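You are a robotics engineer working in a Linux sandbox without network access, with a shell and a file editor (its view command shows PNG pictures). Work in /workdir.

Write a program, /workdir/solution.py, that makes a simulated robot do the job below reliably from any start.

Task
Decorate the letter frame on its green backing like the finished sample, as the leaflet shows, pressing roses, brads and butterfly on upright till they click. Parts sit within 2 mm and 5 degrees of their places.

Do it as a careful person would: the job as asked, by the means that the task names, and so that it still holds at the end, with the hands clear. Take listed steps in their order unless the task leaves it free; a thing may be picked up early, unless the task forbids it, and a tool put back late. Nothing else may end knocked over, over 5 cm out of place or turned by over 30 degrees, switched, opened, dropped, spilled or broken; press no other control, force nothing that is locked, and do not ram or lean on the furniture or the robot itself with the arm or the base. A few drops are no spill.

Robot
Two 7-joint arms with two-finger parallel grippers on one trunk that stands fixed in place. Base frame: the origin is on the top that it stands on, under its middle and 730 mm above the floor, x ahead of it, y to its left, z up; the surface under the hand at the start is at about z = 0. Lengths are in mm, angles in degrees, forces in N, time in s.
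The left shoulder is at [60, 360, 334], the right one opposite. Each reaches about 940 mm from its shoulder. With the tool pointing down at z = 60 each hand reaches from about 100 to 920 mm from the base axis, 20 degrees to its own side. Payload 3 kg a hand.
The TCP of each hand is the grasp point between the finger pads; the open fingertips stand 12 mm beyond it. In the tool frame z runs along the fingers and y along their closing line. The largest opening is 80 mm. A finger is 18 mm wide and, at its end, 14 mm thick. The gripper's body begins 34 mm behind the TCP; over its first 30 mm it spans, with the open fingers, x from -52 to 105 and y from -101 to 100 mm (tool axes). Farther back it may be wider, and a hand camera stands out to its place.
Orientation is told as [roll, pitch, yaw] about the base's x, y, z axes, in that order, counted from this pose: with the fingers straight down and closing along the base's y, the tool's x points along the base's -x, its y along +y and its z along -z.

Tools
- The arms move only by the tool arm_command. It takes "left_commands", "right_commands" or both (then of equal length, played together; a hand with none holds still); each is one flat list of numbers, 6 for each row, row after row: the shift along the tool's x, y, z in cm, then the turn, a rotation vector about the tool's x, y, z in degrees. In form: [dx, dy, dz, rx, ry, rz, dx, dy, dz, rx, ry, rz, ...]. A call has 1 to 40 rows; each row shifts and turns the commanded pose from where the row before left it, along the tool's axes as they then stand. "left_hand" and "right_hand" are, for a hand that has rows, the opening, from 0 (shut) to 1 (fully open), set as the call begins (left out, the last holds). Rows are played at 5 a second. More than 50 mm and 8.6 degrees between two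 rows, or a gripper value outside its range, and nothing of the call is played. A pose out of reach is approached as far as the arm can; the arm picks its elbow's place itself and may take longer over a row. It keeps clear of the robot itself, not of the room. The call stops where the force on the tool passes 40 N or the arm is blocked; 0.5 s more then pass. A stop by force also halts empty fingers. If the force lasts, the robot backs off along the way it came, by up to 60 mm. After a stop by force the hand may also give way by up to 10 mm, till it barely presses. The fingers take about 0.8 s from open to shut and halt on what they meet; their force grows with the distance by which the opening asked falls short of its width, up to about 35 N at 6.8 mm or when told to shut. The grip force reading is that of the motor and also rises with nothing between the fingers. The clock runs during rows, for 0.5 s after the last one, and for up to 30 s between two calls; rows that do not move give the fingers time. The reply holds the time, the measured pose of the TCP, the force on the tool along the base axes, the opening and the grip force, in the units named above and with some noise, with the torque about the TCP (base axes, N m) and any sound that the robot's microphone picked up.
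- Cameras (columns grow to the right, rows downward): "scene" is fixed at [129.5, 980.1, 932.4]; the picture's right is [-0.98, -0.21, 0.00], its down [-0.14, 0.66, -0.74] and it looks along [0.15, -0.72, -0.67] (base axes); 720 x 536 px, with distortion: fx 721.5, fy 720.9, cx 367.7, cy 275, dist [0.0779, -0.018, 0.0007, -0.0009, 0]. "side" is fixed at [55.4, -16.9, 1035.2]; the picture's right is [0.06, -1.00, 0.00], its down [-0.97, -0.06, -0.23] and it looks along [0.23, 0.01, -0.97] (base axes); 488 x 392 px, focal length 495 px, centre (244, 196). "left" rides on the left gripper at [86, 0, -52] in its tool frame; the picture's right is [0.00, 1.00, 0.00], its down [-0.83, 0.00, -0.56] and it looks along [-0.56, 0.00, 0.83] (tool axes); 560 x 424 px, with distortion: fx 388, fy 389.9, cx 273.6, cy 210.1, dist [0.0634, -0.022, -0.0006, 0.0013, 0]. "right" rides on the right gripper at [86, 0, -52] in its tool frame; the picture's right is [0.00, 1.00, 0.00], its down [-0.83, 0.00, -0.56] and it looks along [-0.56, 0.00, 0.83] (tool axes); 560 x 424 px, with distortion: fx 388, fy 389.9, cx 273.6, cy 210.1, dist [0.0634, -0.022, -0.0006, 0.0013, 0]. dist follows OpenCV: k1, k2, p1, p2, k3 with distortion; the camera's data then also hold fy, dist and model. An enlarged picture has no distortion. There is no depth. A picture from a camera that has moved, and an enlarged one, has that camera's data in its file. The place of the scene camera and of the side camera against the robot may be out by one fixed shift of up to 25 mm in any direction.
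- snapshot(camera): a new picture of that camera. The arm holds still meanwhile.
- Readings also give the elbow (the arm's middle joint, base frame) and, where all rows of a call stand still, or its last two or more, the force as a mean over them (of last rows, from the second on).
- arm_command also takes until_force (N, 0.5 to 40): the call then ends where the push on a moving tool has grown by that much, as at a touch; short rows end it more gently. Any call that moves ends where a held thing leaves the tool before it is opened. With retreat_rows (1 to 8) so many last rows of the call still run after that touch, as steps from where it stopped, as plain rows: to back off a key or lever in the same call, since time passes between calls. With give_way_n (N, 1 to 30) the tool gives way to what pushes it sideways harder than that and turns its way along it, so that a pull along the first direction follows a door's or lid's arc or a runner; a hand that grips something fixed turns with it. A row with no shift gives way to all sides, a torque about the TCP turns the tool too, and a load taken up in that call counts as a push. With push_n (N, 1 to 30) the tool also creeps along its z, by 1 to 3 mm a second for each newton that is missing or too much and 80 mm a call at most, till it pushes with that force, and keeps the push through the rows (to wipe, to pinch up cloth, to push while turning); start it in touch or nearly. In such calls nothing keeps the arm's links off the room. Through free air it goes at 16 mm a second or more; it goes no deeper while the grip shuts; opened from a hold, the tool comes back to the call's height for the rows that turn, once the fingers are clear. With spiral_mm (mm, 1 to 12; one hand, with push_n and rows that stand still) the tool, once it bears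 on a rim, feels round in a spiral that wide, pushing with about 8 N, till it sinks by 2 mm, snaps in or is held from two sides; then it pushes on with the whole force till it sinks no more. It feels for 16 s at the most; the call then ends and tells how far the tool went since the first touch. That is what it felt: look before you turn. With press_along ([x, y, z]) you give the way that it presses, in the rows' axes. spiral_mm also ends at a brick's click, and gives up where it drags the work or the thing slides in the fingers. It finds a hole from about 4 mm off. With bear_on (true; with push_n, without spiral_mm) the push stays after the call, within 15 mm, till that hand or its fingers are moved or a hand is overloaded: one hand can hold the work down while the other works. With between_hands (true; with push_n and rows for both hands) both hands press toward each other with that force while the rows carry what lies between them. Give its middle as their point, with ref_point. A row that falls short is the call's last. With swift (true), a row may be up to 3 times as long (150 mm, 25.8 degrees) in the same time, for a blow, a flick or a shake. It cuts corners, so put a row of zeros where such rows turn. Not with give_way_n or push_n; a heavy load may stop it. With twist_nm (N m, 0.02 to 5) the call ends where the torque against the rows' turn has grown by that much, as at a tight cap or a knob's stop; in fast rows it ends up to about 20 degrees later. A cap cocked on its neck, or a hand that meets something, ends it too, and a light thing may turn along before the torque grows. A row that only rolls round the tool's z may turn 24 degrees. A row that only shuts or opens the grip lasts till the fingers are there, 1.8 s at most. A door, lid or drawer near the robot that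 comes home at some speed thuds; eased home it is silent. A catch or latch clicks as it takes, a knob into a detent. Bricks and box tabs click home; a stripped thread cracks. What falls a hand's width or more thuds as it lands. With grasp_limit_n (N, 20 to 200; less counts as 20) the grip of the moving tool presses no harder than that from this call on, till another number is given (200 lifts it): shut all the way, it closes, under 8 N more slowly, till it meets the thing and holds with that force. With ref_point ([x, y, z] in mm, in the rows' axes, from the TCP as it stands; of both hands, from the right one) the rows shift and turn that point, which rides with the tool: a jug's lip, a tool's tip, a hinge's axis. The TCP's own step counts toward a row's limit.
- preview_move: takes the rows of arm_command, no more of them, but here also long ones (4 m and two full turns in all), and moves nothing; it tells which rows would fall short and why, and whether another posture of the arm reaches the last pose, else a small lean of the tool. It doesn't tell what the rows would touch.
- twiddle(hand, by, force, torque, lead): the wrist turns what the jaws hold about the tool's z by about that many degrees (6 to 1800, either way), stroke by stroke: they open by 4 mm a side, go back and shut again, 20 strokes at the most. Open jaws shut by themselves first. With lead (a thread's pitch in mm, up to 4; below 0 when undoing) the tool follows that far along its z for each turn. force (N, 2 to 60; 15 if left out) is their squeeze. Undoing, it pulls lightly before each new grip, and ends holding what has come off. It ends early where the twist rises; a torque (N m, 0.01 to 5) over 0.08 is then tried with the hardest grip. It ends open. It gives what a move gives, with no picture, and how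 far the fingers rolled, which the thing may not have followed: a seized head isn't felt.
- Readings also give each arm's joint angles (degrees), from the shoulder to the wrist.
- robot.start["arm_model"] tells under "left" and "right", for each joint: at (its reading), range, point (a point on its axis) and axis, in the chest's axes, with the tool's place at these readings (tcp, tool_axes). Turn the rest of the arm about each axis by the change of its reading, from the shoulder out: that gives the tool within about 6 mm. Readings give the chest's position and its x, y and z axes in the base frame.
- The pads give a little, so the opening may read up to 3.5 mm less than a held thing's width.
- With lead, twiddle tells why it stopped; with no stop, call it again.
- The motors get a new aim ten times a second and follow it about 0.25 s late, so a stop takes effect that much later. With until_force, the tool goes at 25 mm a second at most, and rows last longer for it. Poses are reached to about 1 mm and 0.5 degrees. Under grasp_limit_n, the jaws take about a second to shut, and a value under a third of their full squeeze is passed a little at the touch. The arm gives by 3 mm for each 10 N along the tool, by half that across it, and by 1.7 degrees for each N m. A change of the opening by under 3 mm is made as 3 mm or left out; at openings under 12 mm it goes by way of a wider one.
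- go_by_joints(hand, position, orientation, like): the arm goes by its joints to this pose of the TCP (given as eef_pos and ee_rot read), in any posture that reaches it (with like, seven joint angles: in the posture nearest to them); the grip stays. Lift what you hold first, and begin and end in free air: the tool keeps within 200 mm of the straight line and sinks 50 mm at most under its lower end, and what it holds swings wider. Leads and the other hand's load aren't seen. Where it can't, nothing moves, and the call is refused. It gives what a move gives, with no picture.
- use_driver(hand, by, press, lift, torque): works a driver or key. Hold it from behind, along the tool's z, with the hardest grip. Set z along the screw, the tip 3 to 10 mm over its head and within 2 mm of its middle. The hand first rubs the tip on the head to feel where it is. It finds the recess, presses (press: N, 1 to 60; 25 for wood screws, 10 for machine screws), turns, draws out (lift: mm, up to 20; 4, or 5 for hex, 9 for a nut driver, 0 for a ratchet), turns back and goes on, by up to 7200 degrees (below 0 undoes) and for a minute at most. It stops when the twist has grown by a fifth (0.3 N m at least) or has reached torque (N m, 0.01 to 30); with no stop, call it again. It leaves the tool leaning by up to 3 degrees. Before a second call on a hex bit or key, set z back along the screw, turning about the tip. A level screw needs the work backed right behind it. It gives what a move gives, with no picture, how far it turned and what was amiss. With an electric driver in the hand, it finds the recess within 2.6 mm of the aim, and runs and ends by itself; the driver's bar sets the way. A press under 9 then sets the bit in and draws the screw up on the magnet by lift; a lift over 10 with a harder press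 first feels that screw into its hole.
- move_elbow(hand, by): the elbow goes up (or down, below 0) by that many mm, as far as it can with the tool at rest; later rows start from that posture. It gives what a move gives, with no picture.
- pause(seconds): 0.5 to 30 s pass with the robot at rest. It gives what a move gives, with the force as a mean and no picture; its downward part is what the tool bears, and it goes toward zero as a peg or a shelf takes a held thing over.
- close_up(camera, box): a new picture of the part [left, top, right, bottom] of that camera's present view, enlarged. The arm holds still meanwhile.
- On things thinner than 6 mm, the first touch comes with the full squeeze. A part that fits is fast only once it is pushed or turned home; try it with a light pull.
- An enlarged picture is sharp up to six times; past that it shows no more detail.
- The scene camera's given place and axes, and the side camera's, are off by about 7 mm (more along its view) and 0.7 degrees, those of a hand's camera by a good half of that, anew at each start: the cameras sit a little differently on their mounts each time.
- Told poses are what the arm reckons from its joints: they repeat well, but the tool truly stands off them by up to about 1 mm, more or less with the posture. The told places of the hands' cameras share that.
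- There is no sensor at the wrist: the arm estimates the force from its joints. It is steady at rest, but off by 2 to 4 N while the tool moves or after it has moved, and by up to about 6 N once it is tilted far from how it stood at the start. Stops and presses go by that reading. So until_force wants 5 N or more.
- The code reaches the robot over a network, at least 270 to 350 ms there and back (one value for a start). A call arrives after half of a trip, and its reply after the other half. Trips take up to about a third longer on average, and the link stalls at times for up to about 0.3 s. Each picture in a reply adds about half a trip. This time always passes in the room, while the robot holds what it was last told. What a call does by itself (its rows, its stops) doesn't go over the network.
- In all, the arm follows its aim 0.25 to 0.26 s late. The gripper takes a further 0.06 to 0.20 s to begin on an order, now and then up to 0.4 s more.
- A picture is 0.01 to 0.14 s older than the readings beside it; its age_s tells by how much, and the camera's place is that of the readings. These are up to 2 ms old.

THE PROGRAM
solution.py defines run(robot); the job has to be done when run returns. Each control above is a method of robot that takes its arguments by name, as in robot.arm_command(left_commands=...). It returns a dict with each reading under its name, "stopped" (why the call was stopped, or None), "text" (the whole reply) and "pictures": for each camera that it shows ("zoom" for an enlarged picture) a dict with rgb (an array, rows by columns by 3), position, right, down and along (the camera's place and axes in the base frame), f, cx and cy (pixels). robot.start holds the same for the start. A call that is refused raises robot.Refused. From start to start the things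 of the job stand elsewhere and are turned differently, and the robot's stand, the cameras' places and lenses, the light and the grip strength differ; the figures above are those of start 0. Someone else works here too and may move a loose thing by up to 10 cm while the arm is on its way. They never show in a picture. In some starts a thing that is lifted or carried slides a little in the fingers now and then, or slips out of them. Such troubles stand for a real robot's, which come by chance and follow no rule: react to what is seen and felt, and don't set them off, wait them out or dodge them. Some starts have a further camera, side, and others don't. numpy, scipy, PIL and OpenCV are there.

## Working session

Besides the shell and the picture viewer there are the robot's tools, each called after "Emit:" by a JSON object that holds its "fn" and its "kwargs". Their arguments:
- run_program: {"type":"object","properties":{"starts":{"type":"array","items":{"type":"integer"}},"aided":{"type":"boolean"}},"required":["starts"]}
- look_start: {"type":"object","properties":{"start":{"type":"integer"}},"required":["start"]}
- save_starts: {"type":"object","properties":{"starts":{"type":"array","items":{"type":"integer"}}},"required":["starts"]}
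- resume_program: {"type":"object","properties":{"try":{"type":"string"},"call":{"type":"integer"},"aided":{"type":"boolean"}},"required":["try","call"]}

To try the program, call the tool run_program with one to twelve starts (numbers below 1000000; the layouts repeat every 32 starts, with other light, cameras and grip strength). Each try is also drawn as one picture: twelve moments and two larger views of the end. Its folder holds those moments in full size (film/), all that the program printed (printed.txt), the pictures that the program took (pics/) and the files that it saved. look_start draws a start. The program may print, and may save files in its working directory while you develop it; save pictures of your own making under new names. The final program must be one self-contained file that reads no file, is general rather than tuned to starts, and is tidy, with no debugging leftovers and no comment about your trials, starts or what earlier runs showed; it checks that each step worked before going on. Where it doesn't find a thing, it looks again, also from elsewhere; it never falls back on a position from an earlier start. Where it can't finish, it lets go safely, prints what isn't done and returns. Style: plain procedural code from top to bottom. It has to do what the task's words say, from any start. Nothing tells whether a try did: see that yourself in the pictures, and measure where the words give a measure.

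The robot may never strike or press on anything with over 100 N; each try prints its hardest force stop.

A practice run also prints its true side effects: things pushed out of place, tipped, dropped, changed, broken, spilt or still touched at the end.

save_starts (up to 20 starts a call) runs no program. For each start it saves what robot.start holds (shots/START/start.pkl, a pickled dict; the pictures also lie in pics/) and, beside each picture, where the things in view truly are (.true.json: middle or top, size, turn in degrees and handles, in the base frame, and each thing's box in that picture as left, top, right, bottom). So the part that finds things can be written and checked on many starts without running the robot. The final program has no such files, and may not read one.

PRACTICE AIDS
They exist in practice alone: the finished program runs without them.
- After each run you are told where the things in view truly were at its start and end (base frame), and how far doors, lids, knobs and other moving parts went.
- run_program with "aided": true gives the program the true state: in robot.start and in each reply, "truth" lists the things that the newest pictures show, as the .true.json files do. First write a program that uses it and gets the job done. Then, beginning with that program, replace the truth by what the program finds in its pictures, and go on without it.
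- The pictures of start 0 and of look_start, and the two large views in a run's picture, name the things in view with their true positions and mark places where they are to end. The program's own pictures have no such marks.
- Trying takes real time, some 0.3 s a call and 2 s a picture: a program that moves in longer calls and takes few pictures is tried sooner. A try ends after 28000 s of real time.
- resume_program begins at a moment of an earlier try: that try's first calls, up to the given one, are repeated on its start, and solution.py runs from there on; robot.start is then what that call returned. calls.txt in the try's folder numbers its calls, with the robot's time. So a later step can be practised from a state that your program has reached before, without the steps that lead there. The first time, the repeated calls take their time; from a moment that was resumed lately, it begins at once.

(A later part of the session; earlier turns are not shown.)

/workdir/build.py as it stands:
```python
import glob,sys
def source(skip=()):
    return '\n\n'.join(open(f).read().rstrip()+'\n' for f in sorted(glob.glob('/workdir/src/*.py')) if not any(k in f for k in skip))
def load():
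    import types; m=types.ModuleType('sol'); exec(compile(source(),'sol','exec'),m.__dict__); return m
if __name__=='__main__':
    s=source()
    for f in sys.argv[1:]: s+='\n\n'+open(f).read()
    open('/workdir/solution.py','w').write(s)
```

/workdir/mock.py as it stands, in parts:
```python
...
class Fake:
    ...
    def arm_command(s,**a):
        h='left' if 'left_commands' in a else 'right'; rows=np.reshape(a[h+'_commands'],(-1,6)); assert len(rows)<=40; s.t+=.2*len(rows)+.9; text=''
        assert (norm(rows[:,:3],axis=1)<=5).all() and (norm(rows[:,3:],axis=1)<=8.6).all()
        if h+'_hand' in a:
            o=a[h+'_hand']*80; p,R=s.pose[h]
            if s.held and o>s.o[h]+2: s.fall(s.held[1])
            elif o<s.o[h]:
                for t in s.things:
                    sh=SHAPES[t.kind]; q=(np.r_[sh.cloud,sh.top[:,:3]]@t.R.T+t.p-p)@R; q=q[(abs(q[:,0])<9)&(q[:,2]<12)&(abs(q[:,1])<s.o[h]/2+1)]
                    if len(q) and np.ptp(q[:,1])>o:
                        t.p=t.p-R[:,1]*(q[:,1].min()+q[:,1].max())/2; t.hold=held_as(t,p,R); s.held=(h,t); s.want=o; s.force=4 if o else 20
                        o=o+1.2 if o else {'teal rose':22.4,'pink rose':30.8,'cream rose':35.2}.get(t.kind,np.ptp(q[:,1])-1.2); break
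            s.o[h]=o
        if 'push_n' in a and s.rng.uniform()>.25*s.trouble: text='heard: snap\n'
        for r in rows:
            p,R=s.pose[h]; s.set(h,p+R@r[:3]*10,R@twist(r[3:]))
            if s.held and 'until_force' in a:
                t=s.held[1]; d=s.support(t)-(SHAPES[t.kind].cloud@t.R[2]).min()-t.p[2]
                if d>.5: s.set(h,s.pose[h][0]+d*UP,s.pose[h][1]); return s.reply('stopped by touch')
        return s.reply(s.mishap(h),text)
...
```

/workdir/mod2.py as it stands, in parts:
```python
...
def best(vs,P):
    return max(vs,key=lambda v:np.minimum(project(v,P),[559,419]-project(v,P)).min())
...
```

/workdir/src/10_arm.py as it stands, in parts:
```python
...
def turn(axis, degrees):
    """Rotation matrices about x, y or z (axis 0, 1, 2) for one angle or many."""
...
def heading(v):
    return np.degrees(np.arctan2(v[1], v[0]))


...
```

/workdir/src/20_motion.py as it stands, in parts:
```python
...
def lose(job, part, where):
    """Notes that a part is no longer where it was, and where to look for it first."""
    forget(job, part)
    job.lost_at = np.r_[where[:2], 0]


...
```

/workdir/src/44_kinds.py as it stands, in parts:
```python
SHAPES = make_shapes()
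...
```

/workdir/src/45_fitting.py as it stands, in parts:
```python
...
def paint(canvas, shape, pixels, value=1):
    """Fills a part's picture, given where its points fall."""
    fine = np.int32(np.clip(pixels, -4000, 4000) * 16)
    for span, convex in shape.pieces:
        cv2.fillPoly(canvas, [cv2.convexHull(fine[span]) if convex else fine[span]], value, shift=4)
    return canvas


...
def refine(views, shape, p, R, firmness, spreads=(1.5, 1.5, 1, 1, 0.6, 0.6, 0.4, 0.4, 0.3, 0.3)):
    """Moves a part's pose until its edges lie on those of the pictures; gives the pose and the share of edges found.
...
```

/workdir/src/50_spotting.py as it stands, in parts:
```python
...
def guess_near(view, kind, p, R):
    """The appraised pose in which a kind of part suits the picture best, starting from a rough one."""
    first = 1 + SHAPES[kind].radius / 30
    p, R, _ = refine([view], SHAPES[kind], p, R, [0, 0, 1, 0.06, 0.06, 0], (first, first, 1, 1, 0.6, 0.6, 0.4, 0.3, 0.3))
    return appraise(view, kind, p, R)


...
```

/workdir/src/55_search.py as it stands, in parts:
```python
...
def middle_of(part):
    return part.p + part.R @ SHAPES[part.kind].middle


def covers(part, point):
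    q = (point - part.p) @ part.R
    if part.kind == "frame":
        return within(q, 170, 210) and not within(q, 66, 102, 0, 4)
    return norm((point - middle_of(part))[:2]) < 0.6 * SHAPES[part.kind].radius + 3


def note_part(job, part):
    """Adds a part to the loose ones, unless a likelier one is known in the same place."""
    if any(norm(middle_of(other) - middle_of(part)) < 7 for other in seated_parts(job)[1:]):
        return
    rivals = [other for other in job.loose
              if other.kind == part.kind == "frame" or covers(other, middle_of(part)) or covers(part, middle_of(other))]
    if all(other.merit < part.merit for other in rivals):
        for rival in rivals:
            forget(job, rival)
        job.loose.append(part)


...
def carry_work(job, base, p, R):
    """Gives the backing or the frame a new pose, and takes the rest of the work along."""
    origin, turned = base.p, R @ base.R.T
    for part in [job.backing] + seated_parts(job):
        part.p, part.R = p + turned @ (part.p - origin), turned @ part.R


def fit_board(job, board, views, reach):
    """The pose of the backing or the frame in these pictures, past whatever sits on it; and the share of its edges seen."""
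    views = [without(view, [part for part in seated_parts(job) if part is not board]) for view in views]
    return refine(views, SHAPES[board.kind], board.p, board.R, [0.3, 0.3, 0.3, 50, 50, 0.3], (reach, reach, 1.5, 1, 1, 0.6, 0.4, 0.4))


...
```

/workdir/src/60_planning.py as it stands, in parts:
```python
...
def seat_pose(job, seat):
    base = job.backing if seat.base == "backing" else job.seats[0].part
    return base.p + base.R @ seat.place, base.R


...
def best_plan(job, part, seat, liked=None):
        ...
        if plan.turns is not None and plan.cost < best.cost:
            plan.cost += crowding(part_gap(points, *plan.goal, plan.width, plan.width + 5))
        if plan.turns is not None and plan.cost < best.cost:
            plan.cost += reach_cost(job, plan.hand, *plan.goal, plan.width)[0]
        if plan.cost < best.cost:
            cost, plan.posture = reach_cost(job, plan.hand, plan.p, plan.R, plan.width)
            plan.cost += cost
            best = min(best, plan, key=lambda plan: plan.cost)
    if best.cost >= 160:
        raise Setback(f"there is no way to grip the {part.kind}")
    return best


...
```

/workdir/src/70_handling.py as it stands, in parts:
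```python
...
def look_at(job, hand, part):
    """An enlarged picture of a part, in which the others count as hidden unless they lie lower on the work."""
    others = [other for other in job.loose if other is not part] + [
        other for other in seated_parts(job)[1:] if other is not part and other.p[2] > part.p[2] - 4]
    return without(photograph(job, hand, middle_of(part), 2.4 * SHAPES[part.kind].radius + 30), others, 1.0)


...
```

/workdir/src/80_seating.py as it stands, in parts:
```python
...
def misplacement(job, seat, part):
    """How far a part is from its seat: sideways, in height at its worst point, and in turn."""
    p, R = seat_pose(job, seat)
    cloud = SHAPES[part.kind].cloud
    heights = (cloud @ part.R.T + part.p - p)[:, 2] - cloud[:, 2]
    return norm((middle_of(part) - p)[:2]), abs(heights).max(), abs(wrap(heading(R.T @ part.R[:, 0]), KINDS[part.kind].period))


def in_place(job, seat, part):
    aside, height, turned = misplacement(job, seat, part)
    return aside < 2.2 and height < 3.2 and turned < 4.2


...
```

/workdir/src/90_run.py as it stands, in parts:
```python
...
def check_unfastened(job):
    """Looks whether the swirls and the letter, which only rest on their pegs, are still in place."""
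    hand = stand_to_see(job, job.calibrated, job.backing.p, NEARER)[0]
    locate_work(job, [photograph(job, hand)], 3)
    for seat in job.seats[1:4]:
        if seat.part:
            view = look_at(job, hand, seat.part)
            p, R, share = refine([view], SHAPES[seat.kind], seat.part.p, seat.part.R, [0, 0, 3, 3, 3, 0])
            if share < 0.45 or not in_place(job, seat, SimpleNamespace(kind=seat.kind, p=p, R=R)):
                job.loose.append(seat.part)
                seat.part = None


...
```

View /workdir/start0/pics/000_scene.png

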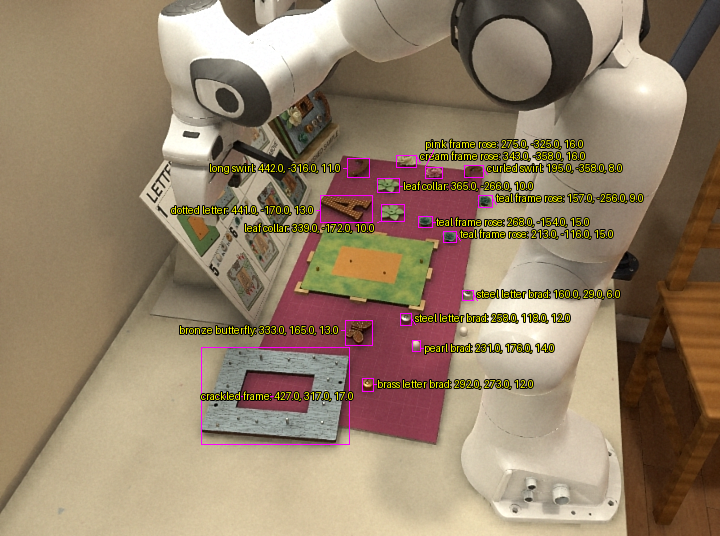

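```bash
cd /workdir; python3 - <<'E'
import re
def sub(f,a,b):
    s=open(f).read(); assert s.count(a)==1,(f,a,s.count(a)); open(f,'w').write(s.replace(a,b))
f='src/55_search.py'
sub(f,'''    origin, turned = base.p, R @ base.R.T
''','''    origin, turned = base.p, turn(2, heading(R[:, 0]) - heading(base.R[:, 0]))
''')
sub(f,'''    return refine(views, SHAPES[board.kind], board.p, board.R, [0.3, 0.3, 0.3, 50, 50, 0.3], (reach, reach, 1.5, 1, 1, 0.6, 0.4, 0.4))
''','''    p, R = np.r_[board.p[:2], 14.0], turn(2, heading(board.R[:, 0]))
    return refine(views, SHAPES[board.kind], p, R, [0.3, 0.3, 2, 50, 50, 0.3], (reach, reach, 1.5, 1, 1, 0.6, 0.4, 0.4))
''')
sub(f,'''def note_part(job, part):''','''def footprint(part, centre):
    """A plan of a part in cells of a millimetre, round a point."""
    shape = SHAPES[part.kind]
    return paint(np.zeros((300, 300), np.uint8), shape, (shape.cloud @ part.R.T + part.p - centre)[:, :2] + 150)


def exclude_each_other(a, b):
    """Whether two guesses claim the same spot. Two clear ones of different kinds may lie side by side."""
    if a.kind == b.kind == "frame":
        return True
    if not covers(a, middle_of(b)) and not covers(b, middle_of(a)):
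        return False
    first, second = footprint(a, a.p), footprint(b, a.p)
    return a.kind == b.kind or min(a.share, b.share) < 0.55 or (first & second).sum() > 0.2 * min(first.sum(), second.sum())


def note_part(job, part):''')
sub(f,'''    rivals = [other for other in job.loose
              if other.kind == part.kind == "frame" or covers(other, middle_of(part)) or covers(part, middle_of(other))]
''','''    rivals = [other for other in job.loose if exclude_each_other(part, other)]
''')
f='src/90_run.py'
sub(f,'''            view = look_at(job, hand, seat.part)
            p, R, share = refine([view], SHAPES[seat.kind], seat.part.p, seat.part.R, [0, 0, 3, 3, 3, 0])
            if share < 0.45 or not in_place(job, seat, SimpleNamespace(kind=seat.kind, p=p, R=R)):
                job.loose.append(seat.part)
                seat.part = None
''','''            seen = guess_near(look_at(job, hand, seat.part), seat.kind, *seat_pose(job, seat))
            aside, _, turned = misplacement(job, seat, seen)
            if seen.share < 0.3 or aside > 3.5 or turned > 8:
                lose(job, seat.part, seen.p)
                seat.part = None
''')
f='src/60_planning.py'
sub(f,'''    if best.cost >= 160:
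''','''    if best.cost >= 160:
        lose(job, part, part.p)
''')
f='mock.py'
sub(f,"for t in s.things:\n                    sh=","for t in sorted(s.things,key=lambda t:(t.kind=='frame',norm(middle_of(t)-p))):\n                    sh=")
E
python3 build.py dev_head.py; (OMP_NUM_THREADS=1 timeout 550 python3 mock.py 6 1 0 & OMP_NUM_THREADS=1 timeout 550 python3 mock.py 10 2 1; wait); for l in 6 10; do grep -E 'SEAT|Setback|MOCK|Error|Not done|All parts' /tmp/mock$l/log.txt | cut -c1-150; done
```

```text
SEAT frame [0.0,0.0,0.0] t 110.6 real 21 cpu 21 call 87 OK [-0.02,-0.06,0.94] yaw -0.0 tilt 0.2 [0.1,1.4,0.0] s0.87 
SEAT curled swirl [-65.0,70.0,8.0] t 150.7 real 23 cpu 24 call 112 OK [-0.17,0.04,0.55] yaw 0.1 tilt 1.1 [0.1,0.8,0.1] s0.87 
SEAT long swirl [65.0,-60.0,8.0] t 215.4 real 28 cpu 29 call 157 OK [0.06,-0.0,-0.04] yaw 0.2 tilt 0.9 [0.0,0.4,0.2] s0.85 
SEAT letter [0.0,0.0,0.0] t 248.6 real 30 cpu 30 call 179 OK [-0.05,0.22,1.11] yaw 0.1 tilt 0.3 [0.2,1.4,0.1] s0.80 
SEAT butterfly [0.0,81.0,8.0] t 375.7 real 38 cpu 38 call 256 OK [-0.13,-0.01,-0.25] yaw 0.0 tilt 0.2 [0.1,0.4,0.0] s0.81 
SEAT collar [60.0,40.0,8.0] t 439.6 real 43 cpu 43 call 297 OK [0.12,0.14,0.01] yaw 0.0 tilt 0.2 [0.2,0.1,0.0] s0.89 
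SEAT collar [-60.0,-26.0,8.0] t 470.3 real 45 cpu 45 call 318 OK [0.18,-0.09,0.21] yaw 0.0 tilt 0.4 [0.2,0.4,0.0] s0.88 
SEAT pearl [70.0,78.0,8.0] t 507.4 real 47 cpu 47 call 341 OK [-0.04,0.01,-0.51] yaw 0.4 tilt 1.6 [0.2,0.7,0.4] s0.99 
SEAT pearl [47.0,89.0,8.0] t 542.0 real 50 cpu 50 call 363 OK [-0.05,0.0,0.3] yaw 0.4 tilt 1.8 [0.2,0.5,0.4] s0.99 
SEAT brass brad [-20.0,-75.0,8.0] t 583.7 real 51 cpu 51 call 388 OK [0.04,-0.02,-0.35] yaw 1.0 tilt 0.2 [0.0,0.4,1.0] s0.95 
SEAT steel brad [4.0,-75.0,8.0] t 628.1 real 53 cpu 53 call 414 OK [0.08,-0.0,-0.32] yaw -0.0 tilt 0.2 [0.1,0.3,0.0] s0.93 
SEAT steel brad [28.0,-75.0,8.0] t 670.2 real 55 cpu 55 call 439 OK [-0.11,0.02,-0.19] yaw -0.5 tilt 0.3 [0.1,0.2,0.5] s0.93 
SEAT teal rose [-62.0,21.0,8.0] t 716.5 real 57 cpu 57 call 466 OK [-0.02,-0.18,-0.05] yaw -0.0 tilt 0.7 [0.1,0.2,0.0] s0.90 
SEAT teal rose [63.0,-5.0,8.0] t 788.6 real 61 cpu 61 call 509 OK [0.09,0.28,-0.81] yaw -0.1 tilt 0.9 [0.2,1.1,0.1] s0.92 
SEAT teal rose [-55.0,-78.0,8.0] t 855.7 real 64 cpu 64 call 550 OK [0.16,-0.19,0.13] yaw -0.3 tilt 0.7 [0.1,0.3,0.3] s0.90 
SEAT pink rose [60.0,40.0,16.0] t 899.7 real 66 cpu 66 call 576 OK [-0.19,-0.07,-1.04] yaw -0.2 tilt 0.2 [0.2,1.1,0.2] s0.85 
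SEAT cream rose [-60.0,-26.0,16.0] t 943.9 real 69 cpu 68 call 602 OK [-0.31,0.07,-0.61] yaw 0.4 tilt 0.4 [0.3,0.8,0.4] s0.85 
All parts are in place.
SEAT frame [0.0,0.0,0.0] t 106.0 real 22 cpu 22 call 86 OK [0.21,-0.47,1.36] yaw 0.1 tilt 0.5 [0.5,2.3,0.1] s0.86 
  MOCK slide curled swirl
Setback: the curled swirl has slid in the fingers
  MOCK slide curled swirl
  MOCK slide curled swirl
  MOCK slide curled swirl
Setback: the curled swirl has slid in the fingers
SEAT curled swirl [-65.0,70.0,8.0] t 222.3 real 28 cpu 28 call 161 OK [0.01,0.0,1.51] yaw 0.1 tilt 0.4 [0.1,1.7,0.1] s0.85 
SEAT long swirl [65.0,-60.0,8.0] t 297.8 real 35 cpu 35 call 212 OK [0.03,0.08,0.04] yaw -0.2 tilt 0.3 [0.1,0.2,0.2] s0.84 
SEAT letter [0.0,0.0,0.0] t 333.3 real 37 cpu 37 call 235 OK [-0.02,0.23,1.77] yaw 0.0 tilt 0.3 [0.2,2.0,0.0] s0.80 
  MOCK slide butterfly
  MOCK slide butterfly
  MOCK slide butterfly
SEAT butterfly [0.0,81.0,8.0] t 508.2 real 47 cpu 47 call 340 OK [-0.12,0.03,0.85] yaw -0.0 tilt 0.2 [0.1,0.9,0.0] s0.81 
  MOCK drop collar
Setback: the collar has slipped out of the fingers
  MOCK drop collar
Setback: the collar has slipped out of the fingers
SEAT collar [60.0,40.0,8.0] t 577.6 real 54 cpu 54 call 391 OK [0.26,0.18,0.01] yaw -0.1 tilt 0.4 [0.3,0.2,0.1] s0.80 
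SEAT collar [-60.0,-26.0,8.0] t 609.9 real 56 cpu 56 call 413 OK [-0.26,0.04,-0.44] yaw 0.0 tilt 0.4 [0.2,0.6,0.0] s0.88 
SEAT pearl [70.0,78.0,8.0] t 644.9 real 58 cpu 58 call 435 OK [-0.0,0.01,0.82] yaw 0.2 tilt 1.7 [0.3,1.0,0.2] s0.98 
SEAT pearl [47.0,89.0,8.0] t 682.6 real 62 cpu 62 call 458 OK [0.02,0.05,1.47] yaw -0.2 tilt 1.7 [0.2,1.7,0.2] s0.98 
  MOCK drop brass brad
Setback: the brass brad has slipped out of the fingers
SEAT brass brad [-20.0,-75.0,8.0] t 746.8 real 65 cpu 65 call 498 OK [0.01,0.09,-1.38] yaw -0.0 tilt 0.2 [0.1,1.4,0.0] s0.95 
SEAT steel brad [4.0,-75.0,8.0] t 788.5 real 67 cpu 66 call 523 OK [0.08,0.05,-0.85] yaw -0.1 tilt 0.1 [0.1,0.9,0.1] s0.93 
SEAT steel brad [28.0,-75.0,8.0] t 832.3 real 68 cpu 68 call 549 OK [0.08,0.07,-0.87] yaw -0.1 tilt 0.2 [0.1,0.9,0.1] s0.93 
  MOCK slide teal rose
SEAT teal rose [-62.0,21.0,8.0] t 869.2 real 70 cpu 70 call 572 OK [0.24,-0.72,-0.15] yaw -0.5 tilt 0.6 [0.7,0.3,0.5] s0.90 
  MOCK drop teal rose
Setback: the teal rose has slipped out of the fingers
  MOCK slide teal rose
Setback: the teal rose has slid in the fingers
  MOCK slide teal rose
Setback: the teal rose has slid in the fingers
  MOCK drop teal rose
Setback: the teal rose has slipped out of the fingers
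SEAT teal rose [63.0,-5.0,8.0] t 1037.8 real 80 cpu 80 call 678 OK [0.13,0.36,-0.45] yaw -0.1 tilt 0.9 [0.2,0.7,0.1] s0.92 
  MOCK slide teal rose
SEAT teal rose [-55.0,-78.0,8.0] t 1072.4 real 82 cpu 81 call 700 OK [0.6,0.69,-1.67] yaw 0.1 tilt 0.9 [0.8,1.9,0.1] s0.91 
  MOCK slide pink rose
SEAT pink rose [60.0,40.0,16.0] t 1109.1 real 84 cpu 84 call 723 OK [-0.0,-0.55,-0.13] yaw 0.2 tilt 0.1 [0.5,0.1,0.2] s0.86 
  MOCK slide cream rose
  MOCK slide cream rose
Setback: the cream rose has slid in the fingers
  MOCK drop cream rose
Setback: the cream rose has slipped out of the fingers
SEAT cream rose [-60.0,-26.0,16.0] t 1237.2 real 92 cpu 92 call 804 OK [0.23,0.06,-1.42] yaw -0.2 tilt 0.4 [0.3,1.6,0.2] s0.84 
All parts are in place.
```

Emit:
{"fn": "run_program", "kwargs": {"starts": [70,74,96,101]}}

```text
start 70: the program ran to its end; ended at 258 s after 156 calls; force stops 1, the hardest at 55 N; side effects: none; picture: runs/017_start70/film.png
truly, at the start (base frame, mm): crackled frame middle [395.0, 239.0, 17.0], turned 173.0 degrees; dotted letter middle [418.0, -270.0, 13.0], turned -98.0 degrees; curled swirl middle [391.0, -344.0, 11.0], turned 81.0 degrees; long swirl middle [428.0, -421.0, 11.0], turned -100.0 degrees; leaf collar middle [287.0, -263.0, 10.0], turned -60.0 degrees; leaf collar middle [225.0, -388.0, 10.0], turned -161.0 degrees; cream frame rose middle [354.0, -449.0, 16.0], turned -144.0 degrees; pink frame rose middle [284.0, -461.0, 16.0], turned -55.0 degrees; teal frame rose middle [218.0, -479.0, 9.0], turned -89.0 degrees; teal frame rose middle [159.0, -232.0, 11.0], turned 59.0 degrees; teal frame rose middle [222.0, -305.0, 15.0], turned -179.0 degrees; bronze butterfly middle [182.0, 253.0, 13.0], turned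 172.0 degrees; brass letter brad middle [156.0, 95.0, 6.0], turned -171.0 degrees; steel letter brad middle [174.0, 35.0, 12.0], turned -7.0 degrees; steel letter brad middle [176.0, 132.0, 12.0], turned -143.0 degrees; pearl brad middle [186.0, -128.0, 14.0], turned 78.0 degrees
truly, at the end (base frame, mm): crackled frame middle [350.0, -105.0, 25.0], turned -90.0 degrees; dotted letter middle [418.0, -270.0, 13.0], turned -98.0 degrees; curled swirl middle [314.0, -367.0, 11.0], turned 84.0 degrees; long swirl middle [428.0, -421.0, 11.0], turned -100.0 degrees; leaf collar middle [287.0, -263.0, 10.0], turned -60.0 degrees; leaf collar middle [225.0, -388.0, 10.0], turned -161.0 degrees; cream frame rose middle [354.0, -449.0, 16.0], turned -144.0 degrees; pink frame rose middle [284.0, -461.0, 16.0], turned -55.0 degrees; teal frame rose middle [218.0, -479.0, 9.0], turned -89.0 degrees; teal frame rose middle [159.0, -232.0, 11.0], turned 59.0 degrees; teal frame rose middle [222.0, -305.0, 15.0], turned -179.0 degrees; bronze butterfly middle [182.0, 253.0, 13.0], turned 172.0 degrees; brass letter brad middle [156.0, 95.0, 6.0], turned -171.0 degrees; steel letter brad middle [174.0, 35.0, 12.0], turned -7.0 degrees; steel letter brad middle [176.0, 132.0, 12.0], turned -143.0 degrees; pearl brad middle [186.0, -128.0, 14.0], turned 78.0 degrees
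^
  File "solution.py", line 1819, in run
    fill(job, seat)
    ~~~~^^^^^^^^^^^
  File "solution.py", line 1854, in g
    r=f(*a,**k)
  File "solution.py", line 1788, in fill
    recover(job)
    ~~~~~~~^^^^^
  File "solution.py", line 1853, in g
    b=before(*a,**k) if before else None
      ~~~~~~^^^^^^^^
  File "solution.py", line 1903, in a_recover
    if DEV.setbacks>DEV.most or job.now['t']>DEV.longest: raise KeyboardInterrupt('too many setbacks')
                                                          ^^^^^^^^^^^^^^^^^^^^^^^^^^^^^^^^^^^^^^^^^^^^
KeyboardInterrupt: too many setbacks

start 74: the program ran to its end; ended at 1521 s after 984 calls; force stops 1, the hardest at 68 N; side effects: lf cream broken; picture: runs/017_start74/film.png
truly, at the start (base frame, mm): crackled frame middle [408.0, 335.0, 17.0], turned 0.0 degrees; dotted letter middle [418.0, -170.0, 13.0], turned -98.0 degrees; curled swirl middle [461.0, -252.0, 11.0], turned 69.0 degrees; long swirl middle [377.0, -353.0, 9.0], turned -24.0 degrees; leaf collar middle [252.0, 130.0, 10.0], turned 96.0 degrees; leaf collar middle [195.0, -293.0, 10.0], turned 102.0 degrees; cream frame rose middle [161.0, -198.0, 12.0], turned -28.0 degrees; pink frame rose middle [183.0, -14.0, 16.0], turned 42.0 degrees; teal frame rose middle [250.0, -128.0, 15.0], turned -60.0 degrees; teal frame rose middle [172.0, -143.0, 15.0], turned -93.0 degrees; teal frame rose middle [383.0, -261.0, 15.0], turned 24.0 degrees; bronze butterfly middle [259.0, 339.0, 13.0], turned 72.0 degrees; brass letter brad middle [230.0, 229.0, 12.0], turned -121.0 degrees; steel letter brad middle [381.0, 170.0, 12.0], turned 132.0 degrees; steel letter brad middle [187.0, 46.0, 12.0], turned -105.0 degrees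; pearl brad middle [192.0, -96.0, 14.0], turned -140.0 degrees
truly, at the end (base frame, mm): crackled frame middle [351.0, -6.0, 25.0], turned -90.0 degrees; dotted letter middle [354.0, -5.0, 21.0], turned -91.0 degrees; curled swirl middle [422.0, 56.0, 27.0], turned -90.0 degrees; long swirl middle [291.0, -68.0, 27.0], turned -90.0 degrees; leaf collar middle [327.0, 57.0, 26.0], turned 55.0 degrees; leaf collar middle [390.0, -64.0, 26.0], turned 123.0 degrees; cream frame rose middle [366.0, -191.0, 20.0], turned -47.0 degrees; pink frame rose middle [391.0, -66.0, 40.0], turned -90.0 degrees; teal frame rose middle [346.0, -69.0, 31.0], turned -91.0 degrees; teal frame rose middle [372.0, 56.0, 31.0], turned -90.0 degrees; teal frame rose middle [273.0, 49.0, 31.0], turned -90.0 degrees; bronze butterfly middle [433.0, -6.0, 29.0], turned -91.0 degrees; brass letter brad middle [276.0, 14.0, 28.0], turned -91.0 degrees; steel letter brad middle [276.0, -34.0, 28.0], turned -92.0 degrees; steel letter brad middle [276.0, -10.0, 28.0], turned -90.0 degrees; pearl brad middle [441.0, -53.0, 30.0], turned 159.0 degrees

start 96: the program ran to its end; ended at 1529 s after 962 calls; force stops 1, the hardest at 151 N; side effects: lf cream broken; picture: runs/017_start96/film.png
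truly, at the start (base frame, mm): crackled frame middle [427.0, 317.0, 17.0], turned -84.0 degrees; dotted letter middle [441.0, -171.0, 13.0], turned -102.0 degrees; curled swirl middle [195.0, -358.0, 8.0], turned 145.0 degrees; long swirl middle [442.0, -316.0, 11.0], turned 174.0 degrees; leaf collar middle [339.0, -172.0, 10.0], turned 120.0 degrees; leaf collar middle [365.0, -267.0, 10.0], turned -165.0 degrees; cream frame rose middle [343.0, -358.0, 16.0], turned 39.0 degrees; pink frame rose middle [275.0, -325.0, 16.0], turned -90.0 degrees; teal frame rose middle [213.0, -116.0, 15.0], turned 83.0 degrees; teal frame rose middle [268.0, -154.0, 15.0], turned -15.0 degrees; teal frame rose middle [157.0, -256.0, 9.0], turned 135.0 degrees; bronze butterfly middle [333.0, 165.0, 13.0], turned 80.0 degrees; brass letter brad middle [292.0, 273.0, 12.0], turned 157.0 degrees; steel letter brad middle [258.0, 118.0, 12.0], turned 174.0 degrees; steel letter brad middle [160.0, 29.0, 6.0], turned -63.0 degrees; pearl brad middle [231.0, 176.0, 14.0], turned -19.0 degrees
truly, at the end (base frame, mm): crackled frame middle [351.0, -6.0, 25.0], turned -90.0 degrees; dotted letter middle [353.0, -5.0, 21.0], turned -90.0 degrees; curled swirl middle [420.0, 56.0, 27.0], turned -90.0 degrees; long swirl middle [290.0, -68.0, 27.0], turned -90.0 degrees; leaf collar middle [389.0, -64.0, 26.0], turned 124.0 degrees; leaf collar middle [322.0, 53.0, 26.0], turned -165.0 degrees; cream frame rose middle [349.0, -313.0, 16.0], turned 110.0 degrees; pink frame rose middle [391.0, -66.0, 40.0], turned -90.0 degrees; teal frame rose middle [273.0, 49.0, 31.0], turned -90.0 degrees; teal frame rose middle [372.0, 56.0, 31.0], turned -91.0 degrees; teal frame rose middle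 [346.0, -69.0, 31.0], turned -90.0 degrees; bronze butterfly middle [432.0, -6.0, 29.0], turned -90.0 degrees; brass letter brad middle [275.0, 14.0, 29.0], turned -89.0 degrees; steel letter brad middle [276.0, -10.0, 28.0], turned -91.0 degrees; steel letter brad middle [276.0, -34.0, 28.0], turned -91.0 degrees; pearl brad middle [429.0, -76.0, 30.0], turned -59.0 degrees

start 101: the program ran to its end; ended at 1000 s after 577 calls; force stops 0; side effects: none; picture: runs/017_start101/film.png
truly, at the start (base frame, mm): crackled frame middle [401.0, 289.0, 17.0], turned -176.0 degrees; dotted letter middle [435.0, -177.0, 13.0], turned 7.0 degrees; curled swirl middle [302.0, -250.0, 11.0], turned 48.0 degrees; long swirl middle [469.0, -328.0, 11.0], turned -36.0 degrees; leaf collar middle [349.0, -162.0, 10.0], turned -175.0 degrees; leaf collar middle [200.0, -87.0, 10.0], turned 178.0 degrees; cream frame rose middle [276.0, -137.0, 16.0], turned 62.0 degrees; pink frame rose middle [292.0, -354.0, 16.0], turned -76.0 degrees; teal frame rose middle [220.0, -155.0, 15.0], turned -90.0 degrees; teal frame rose middle [240.0, -319.0, 15.0], turned 94.0 degrees; teal frame rose middle [396.0, -381.0, 11.0], turned -24.0 degrees; bronze butterfly middle [213.0, 346.0, 13.0], turned -97.0 degrees; brass letter brad middle [179.0, -165.0, 12.0], turned -1.0 degrees; steel letter brad middle [164.0, -26.0, 10.0], turned -41.0 degrees; steel letter brad middle [343.0, 131.0, 12.0], turned -88.0 degrees; pearl brad middle [171.0, 19.0, 14.0], turned 63.0 degrees
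truly, at the end (base frame, mm): crackled frame middle [351.0, -5.0, 25.0], turned -90.0 degrees; dotted letter middle [354.0, -5.0, 21.0], turned -90.0 degrees; curled swirl middle [421.0, 58.0, 27.0], turned -90.0 degrees; long swirl middle [290.0, -68.0, 27.0], turned -89.0 degrees; leaf collar middle [388.0, -66.0, 26.0], turned -163.0 degrees; leaf collar middle [323.0, 57.0, 26.0], turned 129.0 degrees; cream frame rose middle [276.0, -137.0, 16.0], turned 63.0 degrees; pink frame rose middle [292.0, -354.0, 16.0], turned -76.0 degrees; teal frame rose middle [220.0, -155.0, 15.0], turned -90.0 degrees; teal frame rose middle [240.0, -319.0, 15.0], turned 94.0 degrees; teal frame rose middle [396.0, -381.0, 11.0], turned -24.0 degrees; bronze butterfly middle [433.0, -5.0, 29.0], turned -90.0 degrees; brass letter brad middle [276.0, 15.0, 28.0], turned -88.0 degrees; steel letter brad middle [276.0, -33.0, 28.0], turned -90.0 degrees; steel letter brad middle [276.0, -9.0, 29.0], turned -97.0 degrees; pearl brad middle [440.0, -52.0, 31.0], turned 143.0 degrees
^
  File "solution.py", line 1819, in run
    fill(job, seat)
    ~~~~^^^^^^^^^^^
  File "solution.py", line 1854, in g
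    r=f(*a,**k)
  File "solution.py", line 1788, in fill
    recover(job)
    ~~~~~~~^^^^^
  File "solution.py", line 1853, in g
    b=before(*a,**k) if before else None
      ~~~~~~^^^^^^^^
  File "solution.py", line 1903, in a_recover
    if DEV.setbacks>DEV.most or job.now['t']>DEV.longest: raise KeyboardInterrupt('too many setbacks')
                                                          ^^^^^^^^^^^^^^^^^^^^^^^^^^^^^^^^^^^^^^^^^^^^
KeyboardInterrupt: too many setbacks
```

```bash
cd /workdir; for s in 70 74 96 101; do echo == $s; grep -E 'SEAT|Setback|REFUSED|Not done|All parts|Trying|left out' runs/017_start$s/log.txt | cut -c1-170 | uniq -c | sed 's/^ *1 //;s/\.0,/,/g;s/\.0\]/]/g'; done
```

```text
== 70
SEAT frame [0,0,0] t 153.7 real 210 cpu 41 call 96 OK [0.19,-0.33,-0.89] yaw 0.0 tilt 0.0 [0.4,2,0] s0.82 
      2 Setback: the arm was stopped on its way
Setback: the curled swirl does not show as it should
      4 Setback: the arm was stopped on its way
      7 Setback: there is no free way for the arm
    raise Setback("there is no free way for the arm")
<run_path>.Setback: there is no free way for the arm
== 74
SEAT frame [0,0,0] t 155.1 real 212 cpu 45 call 96 OK [-0.02,-0.93,-0.7] yaw 0.1 tilt 0.0 [0.9,1.5,0.1] s0.86 
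SEAT curled swirl [-65,70,8] t 193.1 real 273 cpu 47 call 119 OK [-0.01,0.01,-0.06] yaw 0.2 tilt 0.5 [0,0.2,0.2] s0.87 
SEAT long swirl [65,-60,8] t 241.8 real 349 cpu 49 call 148 OK [-0.56,0.12,0.3] yaw -0.7 tilt 0.8 [0.5,0.6,0.7] s0.86 
Setback: the letter does not sit on its pegs
SEAT letter [0,0,0] t 313.8 real 549 cpu 52 call 192 OK [1.61,-0.92,-0.08] yaw 0.1 tilt 1.1 [2,1,0.1] s0.78 
SEAT butterfly [0,81,8] t 480.7 real 867 cpu 60 call 289 OK [-0.36,1.47,-0.97] yaw -0.1 tilt 1.2 [1.6,1.4,0.1] s0.76 
Setback: the fingers did not close on the collar as they should
SEAT collar [60,40,8] t 569.1 real 1019 cpu 67 call 338 OK [0.63,0.37,0.71] yaw -2.6 tilt 1.9 [0.8,1.6,2.6] s0.83 
Setback: the collar does not sit on its pegs
SEAT collar [-60,-26,8] t 634.0 real 1170 cpu 70 call 382 OK [-0.9,-0.58,-1.67] yaw 0.9 tilt 0.8 [1,2.2,0.9] s0.85 
SEAT pearl [70,78,8] t 671.9 real 1307 cpu 71 call 404 OK [-0.85,0.84,-0.75] yaw -0.2 tilt 4.9 [1.8,1.4,0.2] s0.85 
SEAT pearl [47,89,8] t 715.7 real 1465 cpu 74 call 428 OK [0.48,0.27,-0.31] yaw 0.1 tilt 1.0 [0.6,0.5,0.1] s0.88 
SEAT brass brad [-20,-75,8] t 774.6 real 1681 cpu 75 call 460 OK [-0.8,0.53,0.55] yaw -0.4 tilt 0.0 [0.9,0.6,0.4] s0.90 
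SEAT steel brad [4,-75,8] t 836.0 real 1881 cpu 77 call 495 OK [0.13,-0.42,-0.13] yaw 1.2 tilt 2.2 [0.4,0.5,1.2] s0.74 
SEAT steel brad [28,-75,8] t 891.2 real 2011 cpu 78 call 527 OK [0.87,-0.13,1.24] yaw -0.3 tilt 2.3 [0.7,1.6,0.3] s0.73 
SEAT teal rose [-62,21,8] t 933.3 real 2114 cpu 79 call 552 OK [0.6,0.34,-0.43] yaw -0.6 tilt 0.1 [0.8,0.6,0.6] s0.80 
SEAT teal rose [63,-5,8] t 971.6 real 2209 cpu 80 call 575 OK [0.9,0.1,0.54] yaw -0.5 tilt 0.0 [0.9,0.7,0.5] s0.84 
SEAT teal rose [-55,-78,8] t 1014.1 real 2297 cpu 81 call 599 OK [0.09,-0.02,0.14] yaw -0.5 tilt 0.9 [0.1,0.3,0.5] s0.80 
SEAT pink rose [60,40,16] t 1056.5 real 2409 cpu 83 call 623 OK [5.08,-5.33,-6.11] yaw 14.0 tilt 25.0 [3.5,15,14] s0.15 seems to sit turned
Setback: the cream rose is not where it was seen
      2 REFUSED go_by_joints it found no way there; nothing moved {'hand': 'left', 'position': [313.59729923050196, -249.463057434578, 129.7956872306971], 'orientation': [0, 54
Setback: the arm refused a move: it found no way there; nothing moved
Setback: the cream rose is not where it was seen
SEAT cream rose [-60,-26,16] t 1503.5 real 3089 cpu 209 call 976 MISSING 
Not done: the pink rose at [60, 40] seems to sit turned; the cream rose at [-60, -26] is missing
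== 96
SEAT frame [0,0,0] t 159.6 real 217 cpu 49 call 98 OK [0.17,0.09,-0.42] yaw 0.0 tilt 0.7 [0.2,0.8,0] s0.86 
Setback: the curled swirl has slipped out of the fingers
SEAT curled swirl [-65,70,8] t 270.5 real 408 cpu 61 call 159 OK [-0.08,0.15,0.73] yaw -0.2 tilt 0.3 [0.2,0.9,0.2] s0.89 
SEAT long swirl [65,-60,8] t 305.7 real 469 cpu 63 call 181 OK [0.33,-0.37,0.15] yaw -0.4 tilt 0.0 [0.5,0.5,0.4] s0.86 
SEAT letter [0,0,0] t 338.4 real 542 cpu 64 call 202 OK [0.08,0.24,0.54] yaw 0.1 tilt 0.0 [0.2,0.9,0.1] s0.82 
SEAT butterfly [0,81,8] t 504.1 real 866 cpu 73 call 299 OK [0.11,0.11,1.08] yaw 0.2 tilt 0.4 [0,1.8,0.2] s0.80 
SEAT collar [60,40,8] t 538.7 real 925 cpu 75 call 321 OK [0.72,0.36,-1.64] yaw -2.2 tilt 0.6 [0.8,2.1,2.2] s0.72 
SEAT collar [-60,-26,8] t 571.0 real 986 cpu 76 call 342 OK [0.82,-0.49,-0.37] yaw -2.8 tilt 1.7 [0.8,1.1,2.8] s0.77 
SEAT pearl [70,78,8] t 615.0 real 1145 cpu 78 call 366 OK [-0.29,0.46,-1.16] yaw -0.4 tilt 3.0 [0.9,1.5,0.4] s0.78 
SEAT pearl [47,89,8] t 658.0 real 1291 cpu 80 call 392 OK [-0.33,-0.07,0.2] yaw 0.1 tilt 4.8 [1,0.8,0.1] s0.84 
SEAT brass brad [-20,-75,8] t 698.3 real 1435 cpu 80 call 415 OK [0.38,-0.48,1.17] yaw -0.3 tilt 0.4 [0.5,1.3,0.3] s0.88 
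SEAT steel brad [4,-75,8] t 739.7 real 1591 cpu 81 call 439 OK [-0.67,1.47,-1.17] yaw -8.2 tilt 12.3 [0.8,3.3,8.2] s0.48 seems to sit turned
SEAT steel brad [28,-75,8] t 812.1 real 1769 cpu 83 call 481 OK [0.53,0.87,0.47] yaw -1.9 tilt 3.2 [0.8,1,1.9] s0.68 
SEAT teal rose [-62,21,8] t 856.1 real 1876 cpu 85 call 505 OK [0.83,0.13,-0.51] yaw -0.9 tilt 0.0 [0.8,0.7,0.9] s0.71 
SEAT teal rose [63,-5,8] t 931.7 real 2008 cpu 88 call 549 OK [-0.1,0.53,0.06] yaw -0.6 tilt 0.8 [0.4,0.3,0.6] s0.74 
SEAT teal rose [-55,-78,8] t 976.1 real 2110 cpu 89 call 574 OK [-0.14,0.39,0.6] yaw -0.2 tilt 0.8 [0.3,0.8,0.2] s0.77 
SEAT pink rose [60,40,16] t 1015.0 real 2201 cpu 91 call 597 OK [0.07,0.6,-0.33] yaw 0.1 tilt 0.9 [0.5,0.5,0.1] s0.74 
Setback: the fingers did not close on the cream rose as they should
Setback: the cream rose is not where it was seen
      3 Trying another viewpoint: the arm was stopped on its way
One look over the table is left out: no viewpoint can be reached
Setback: the cream rose is not where it was seen
SEAT cream rose [-60,-26,16] t 1514.1 real 2902 cpu 266 call 954 MISSING 
Not done: the steel brad at [4, -75] seems to sit turned; the cream rose at [-60, -26] is missing
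== 101
SEAT frame [0,0,0] t 148.6 real 199 cpu 33 call 92 OK [0.48,0.23,-0.75] yaw -0.0 tilt 0.2 [0.5,1.4,0] s0.88 
SEAT curled swirl [-65,70,8] t 194.6 real 272 cpu 35 call 117 OK [0.5,0.78,-1.44] yaw 0.4 tilt 1.8 [0.8,2.3,0.4] s0.85 
Setback: the long swirl does not show as it should
SEAT long swirl [65,-60,8] t 250.4 real 348 cpu 39 call 151 OK [-0.21,-0.45,0.86] yaw 0.7 tilt 0.7 [0.5,1,0.7] s0.89 
SEAT letter [0,0,0] t 289.1 real 417 cpu 41 call 174 OK [0.31,0.03,0.02] yaw 0.1 tilt 0.3 [0.3,0.5,0.1] s0.83 
SEAT butterfly [0,81,8] t 421.1 real 715 cpu 47 call 250 OK [-0.49,-0.34,0.66] yaw -0.1 tilt 2.0 [0.8,1.5,0.1] s0.78 
SEAT collar [60,40,8] t 458.5 real 788 cpu 49 call 272 OK [1.18,-0.06,-0.58] yaw -1.2 tilt 1.4 [1.1,1.3,1.2] s0.81 
SEAT collar [-60,-26,8] t 492.1 real 864 cpu 50 call 293 OK [0.39,0.43,-0.34] yaw 2.7 tilt 1.4 [0.6,0.9,2.7] s0.73 
SEAT pearl [70,78,8] t 537.2 real 1025 cpu 52 call 317 OK [-0.1,-0.08,0.48] yaw 0.2 tilt 1.2 [0.1,0.6,0.2] s0.81 
SEAT pearl [47,89,8] t 669.6 real 1288 cpu 57 call 391 OK [-0.98,0.63,1.73] yaw -0.4 tilt 1.8 [1.4,2,0.4] s0.92 
SEAT brass brad [-20,-75,8] t 716.5 real 1449 cpu 58 call 416 OK [0.7,-0.44,-0.37] yaw 1.2 tilt 0.9 [0.8,0.5,1.2] s0.85 
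SEAT steel brad [4,-75,8] t 753.8 real 1605 cpu 59 call 438 OK [-0.22,1.06,2.35] yaw -6.4 tilt 0.0 [1.1,2.4,6.4] s0.85 seems to sit turned
Setback: there is no settled way to grip the steel brad
SEAT steel brad [28,-75,8] t 890.7 real 1845 cpu 63 call 514 OK [0.21,0.3,1.33] yaw -1.2 tilt 1.7 [0.3,1.6,1.2] s0.78 
      2 REFUSED go_by_joints it found no way there; nothing moved {'hand': 'left', 'position': [228.95418117089196, -313.68748919450775, 153.2358985998307], 'orientation': [0.078
Setback: the arm refused a move: it found no way there; nothing moved
      2 REFUSED go_by_joints it found no way there; nothing moved {'hand': 'left', 'position': [255.96415696044357, -326.7079176213773, 152.2717142665195], 'orientation': [-0.078
Setback: the arm refused a move: it found no way there; nothing moved
      2 REFUSED go_by_joints it found no way there; nothing moved {'hand': 'left', 'position': [231.0204643195021, -330.1835056998098, 152.97691223799015], 'orientation': [-1.555
Setback: the arm refused a move: it found no way there; nothing moved
      2 REFUSED go_by_joints it found no way there; nothing moved {'hand': 'left', 'position': [228.73167112902027, -326.5643712360161, 153.08633125653841], 'orientation': [-1.24
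Setback: the arm refused a move: it found no way there; nothing moved
      5 Setback: the arm did not get to its place
    raise Setback("the arm did not get to its place")
<run_path>.Setback: the arm did not get to its place
```

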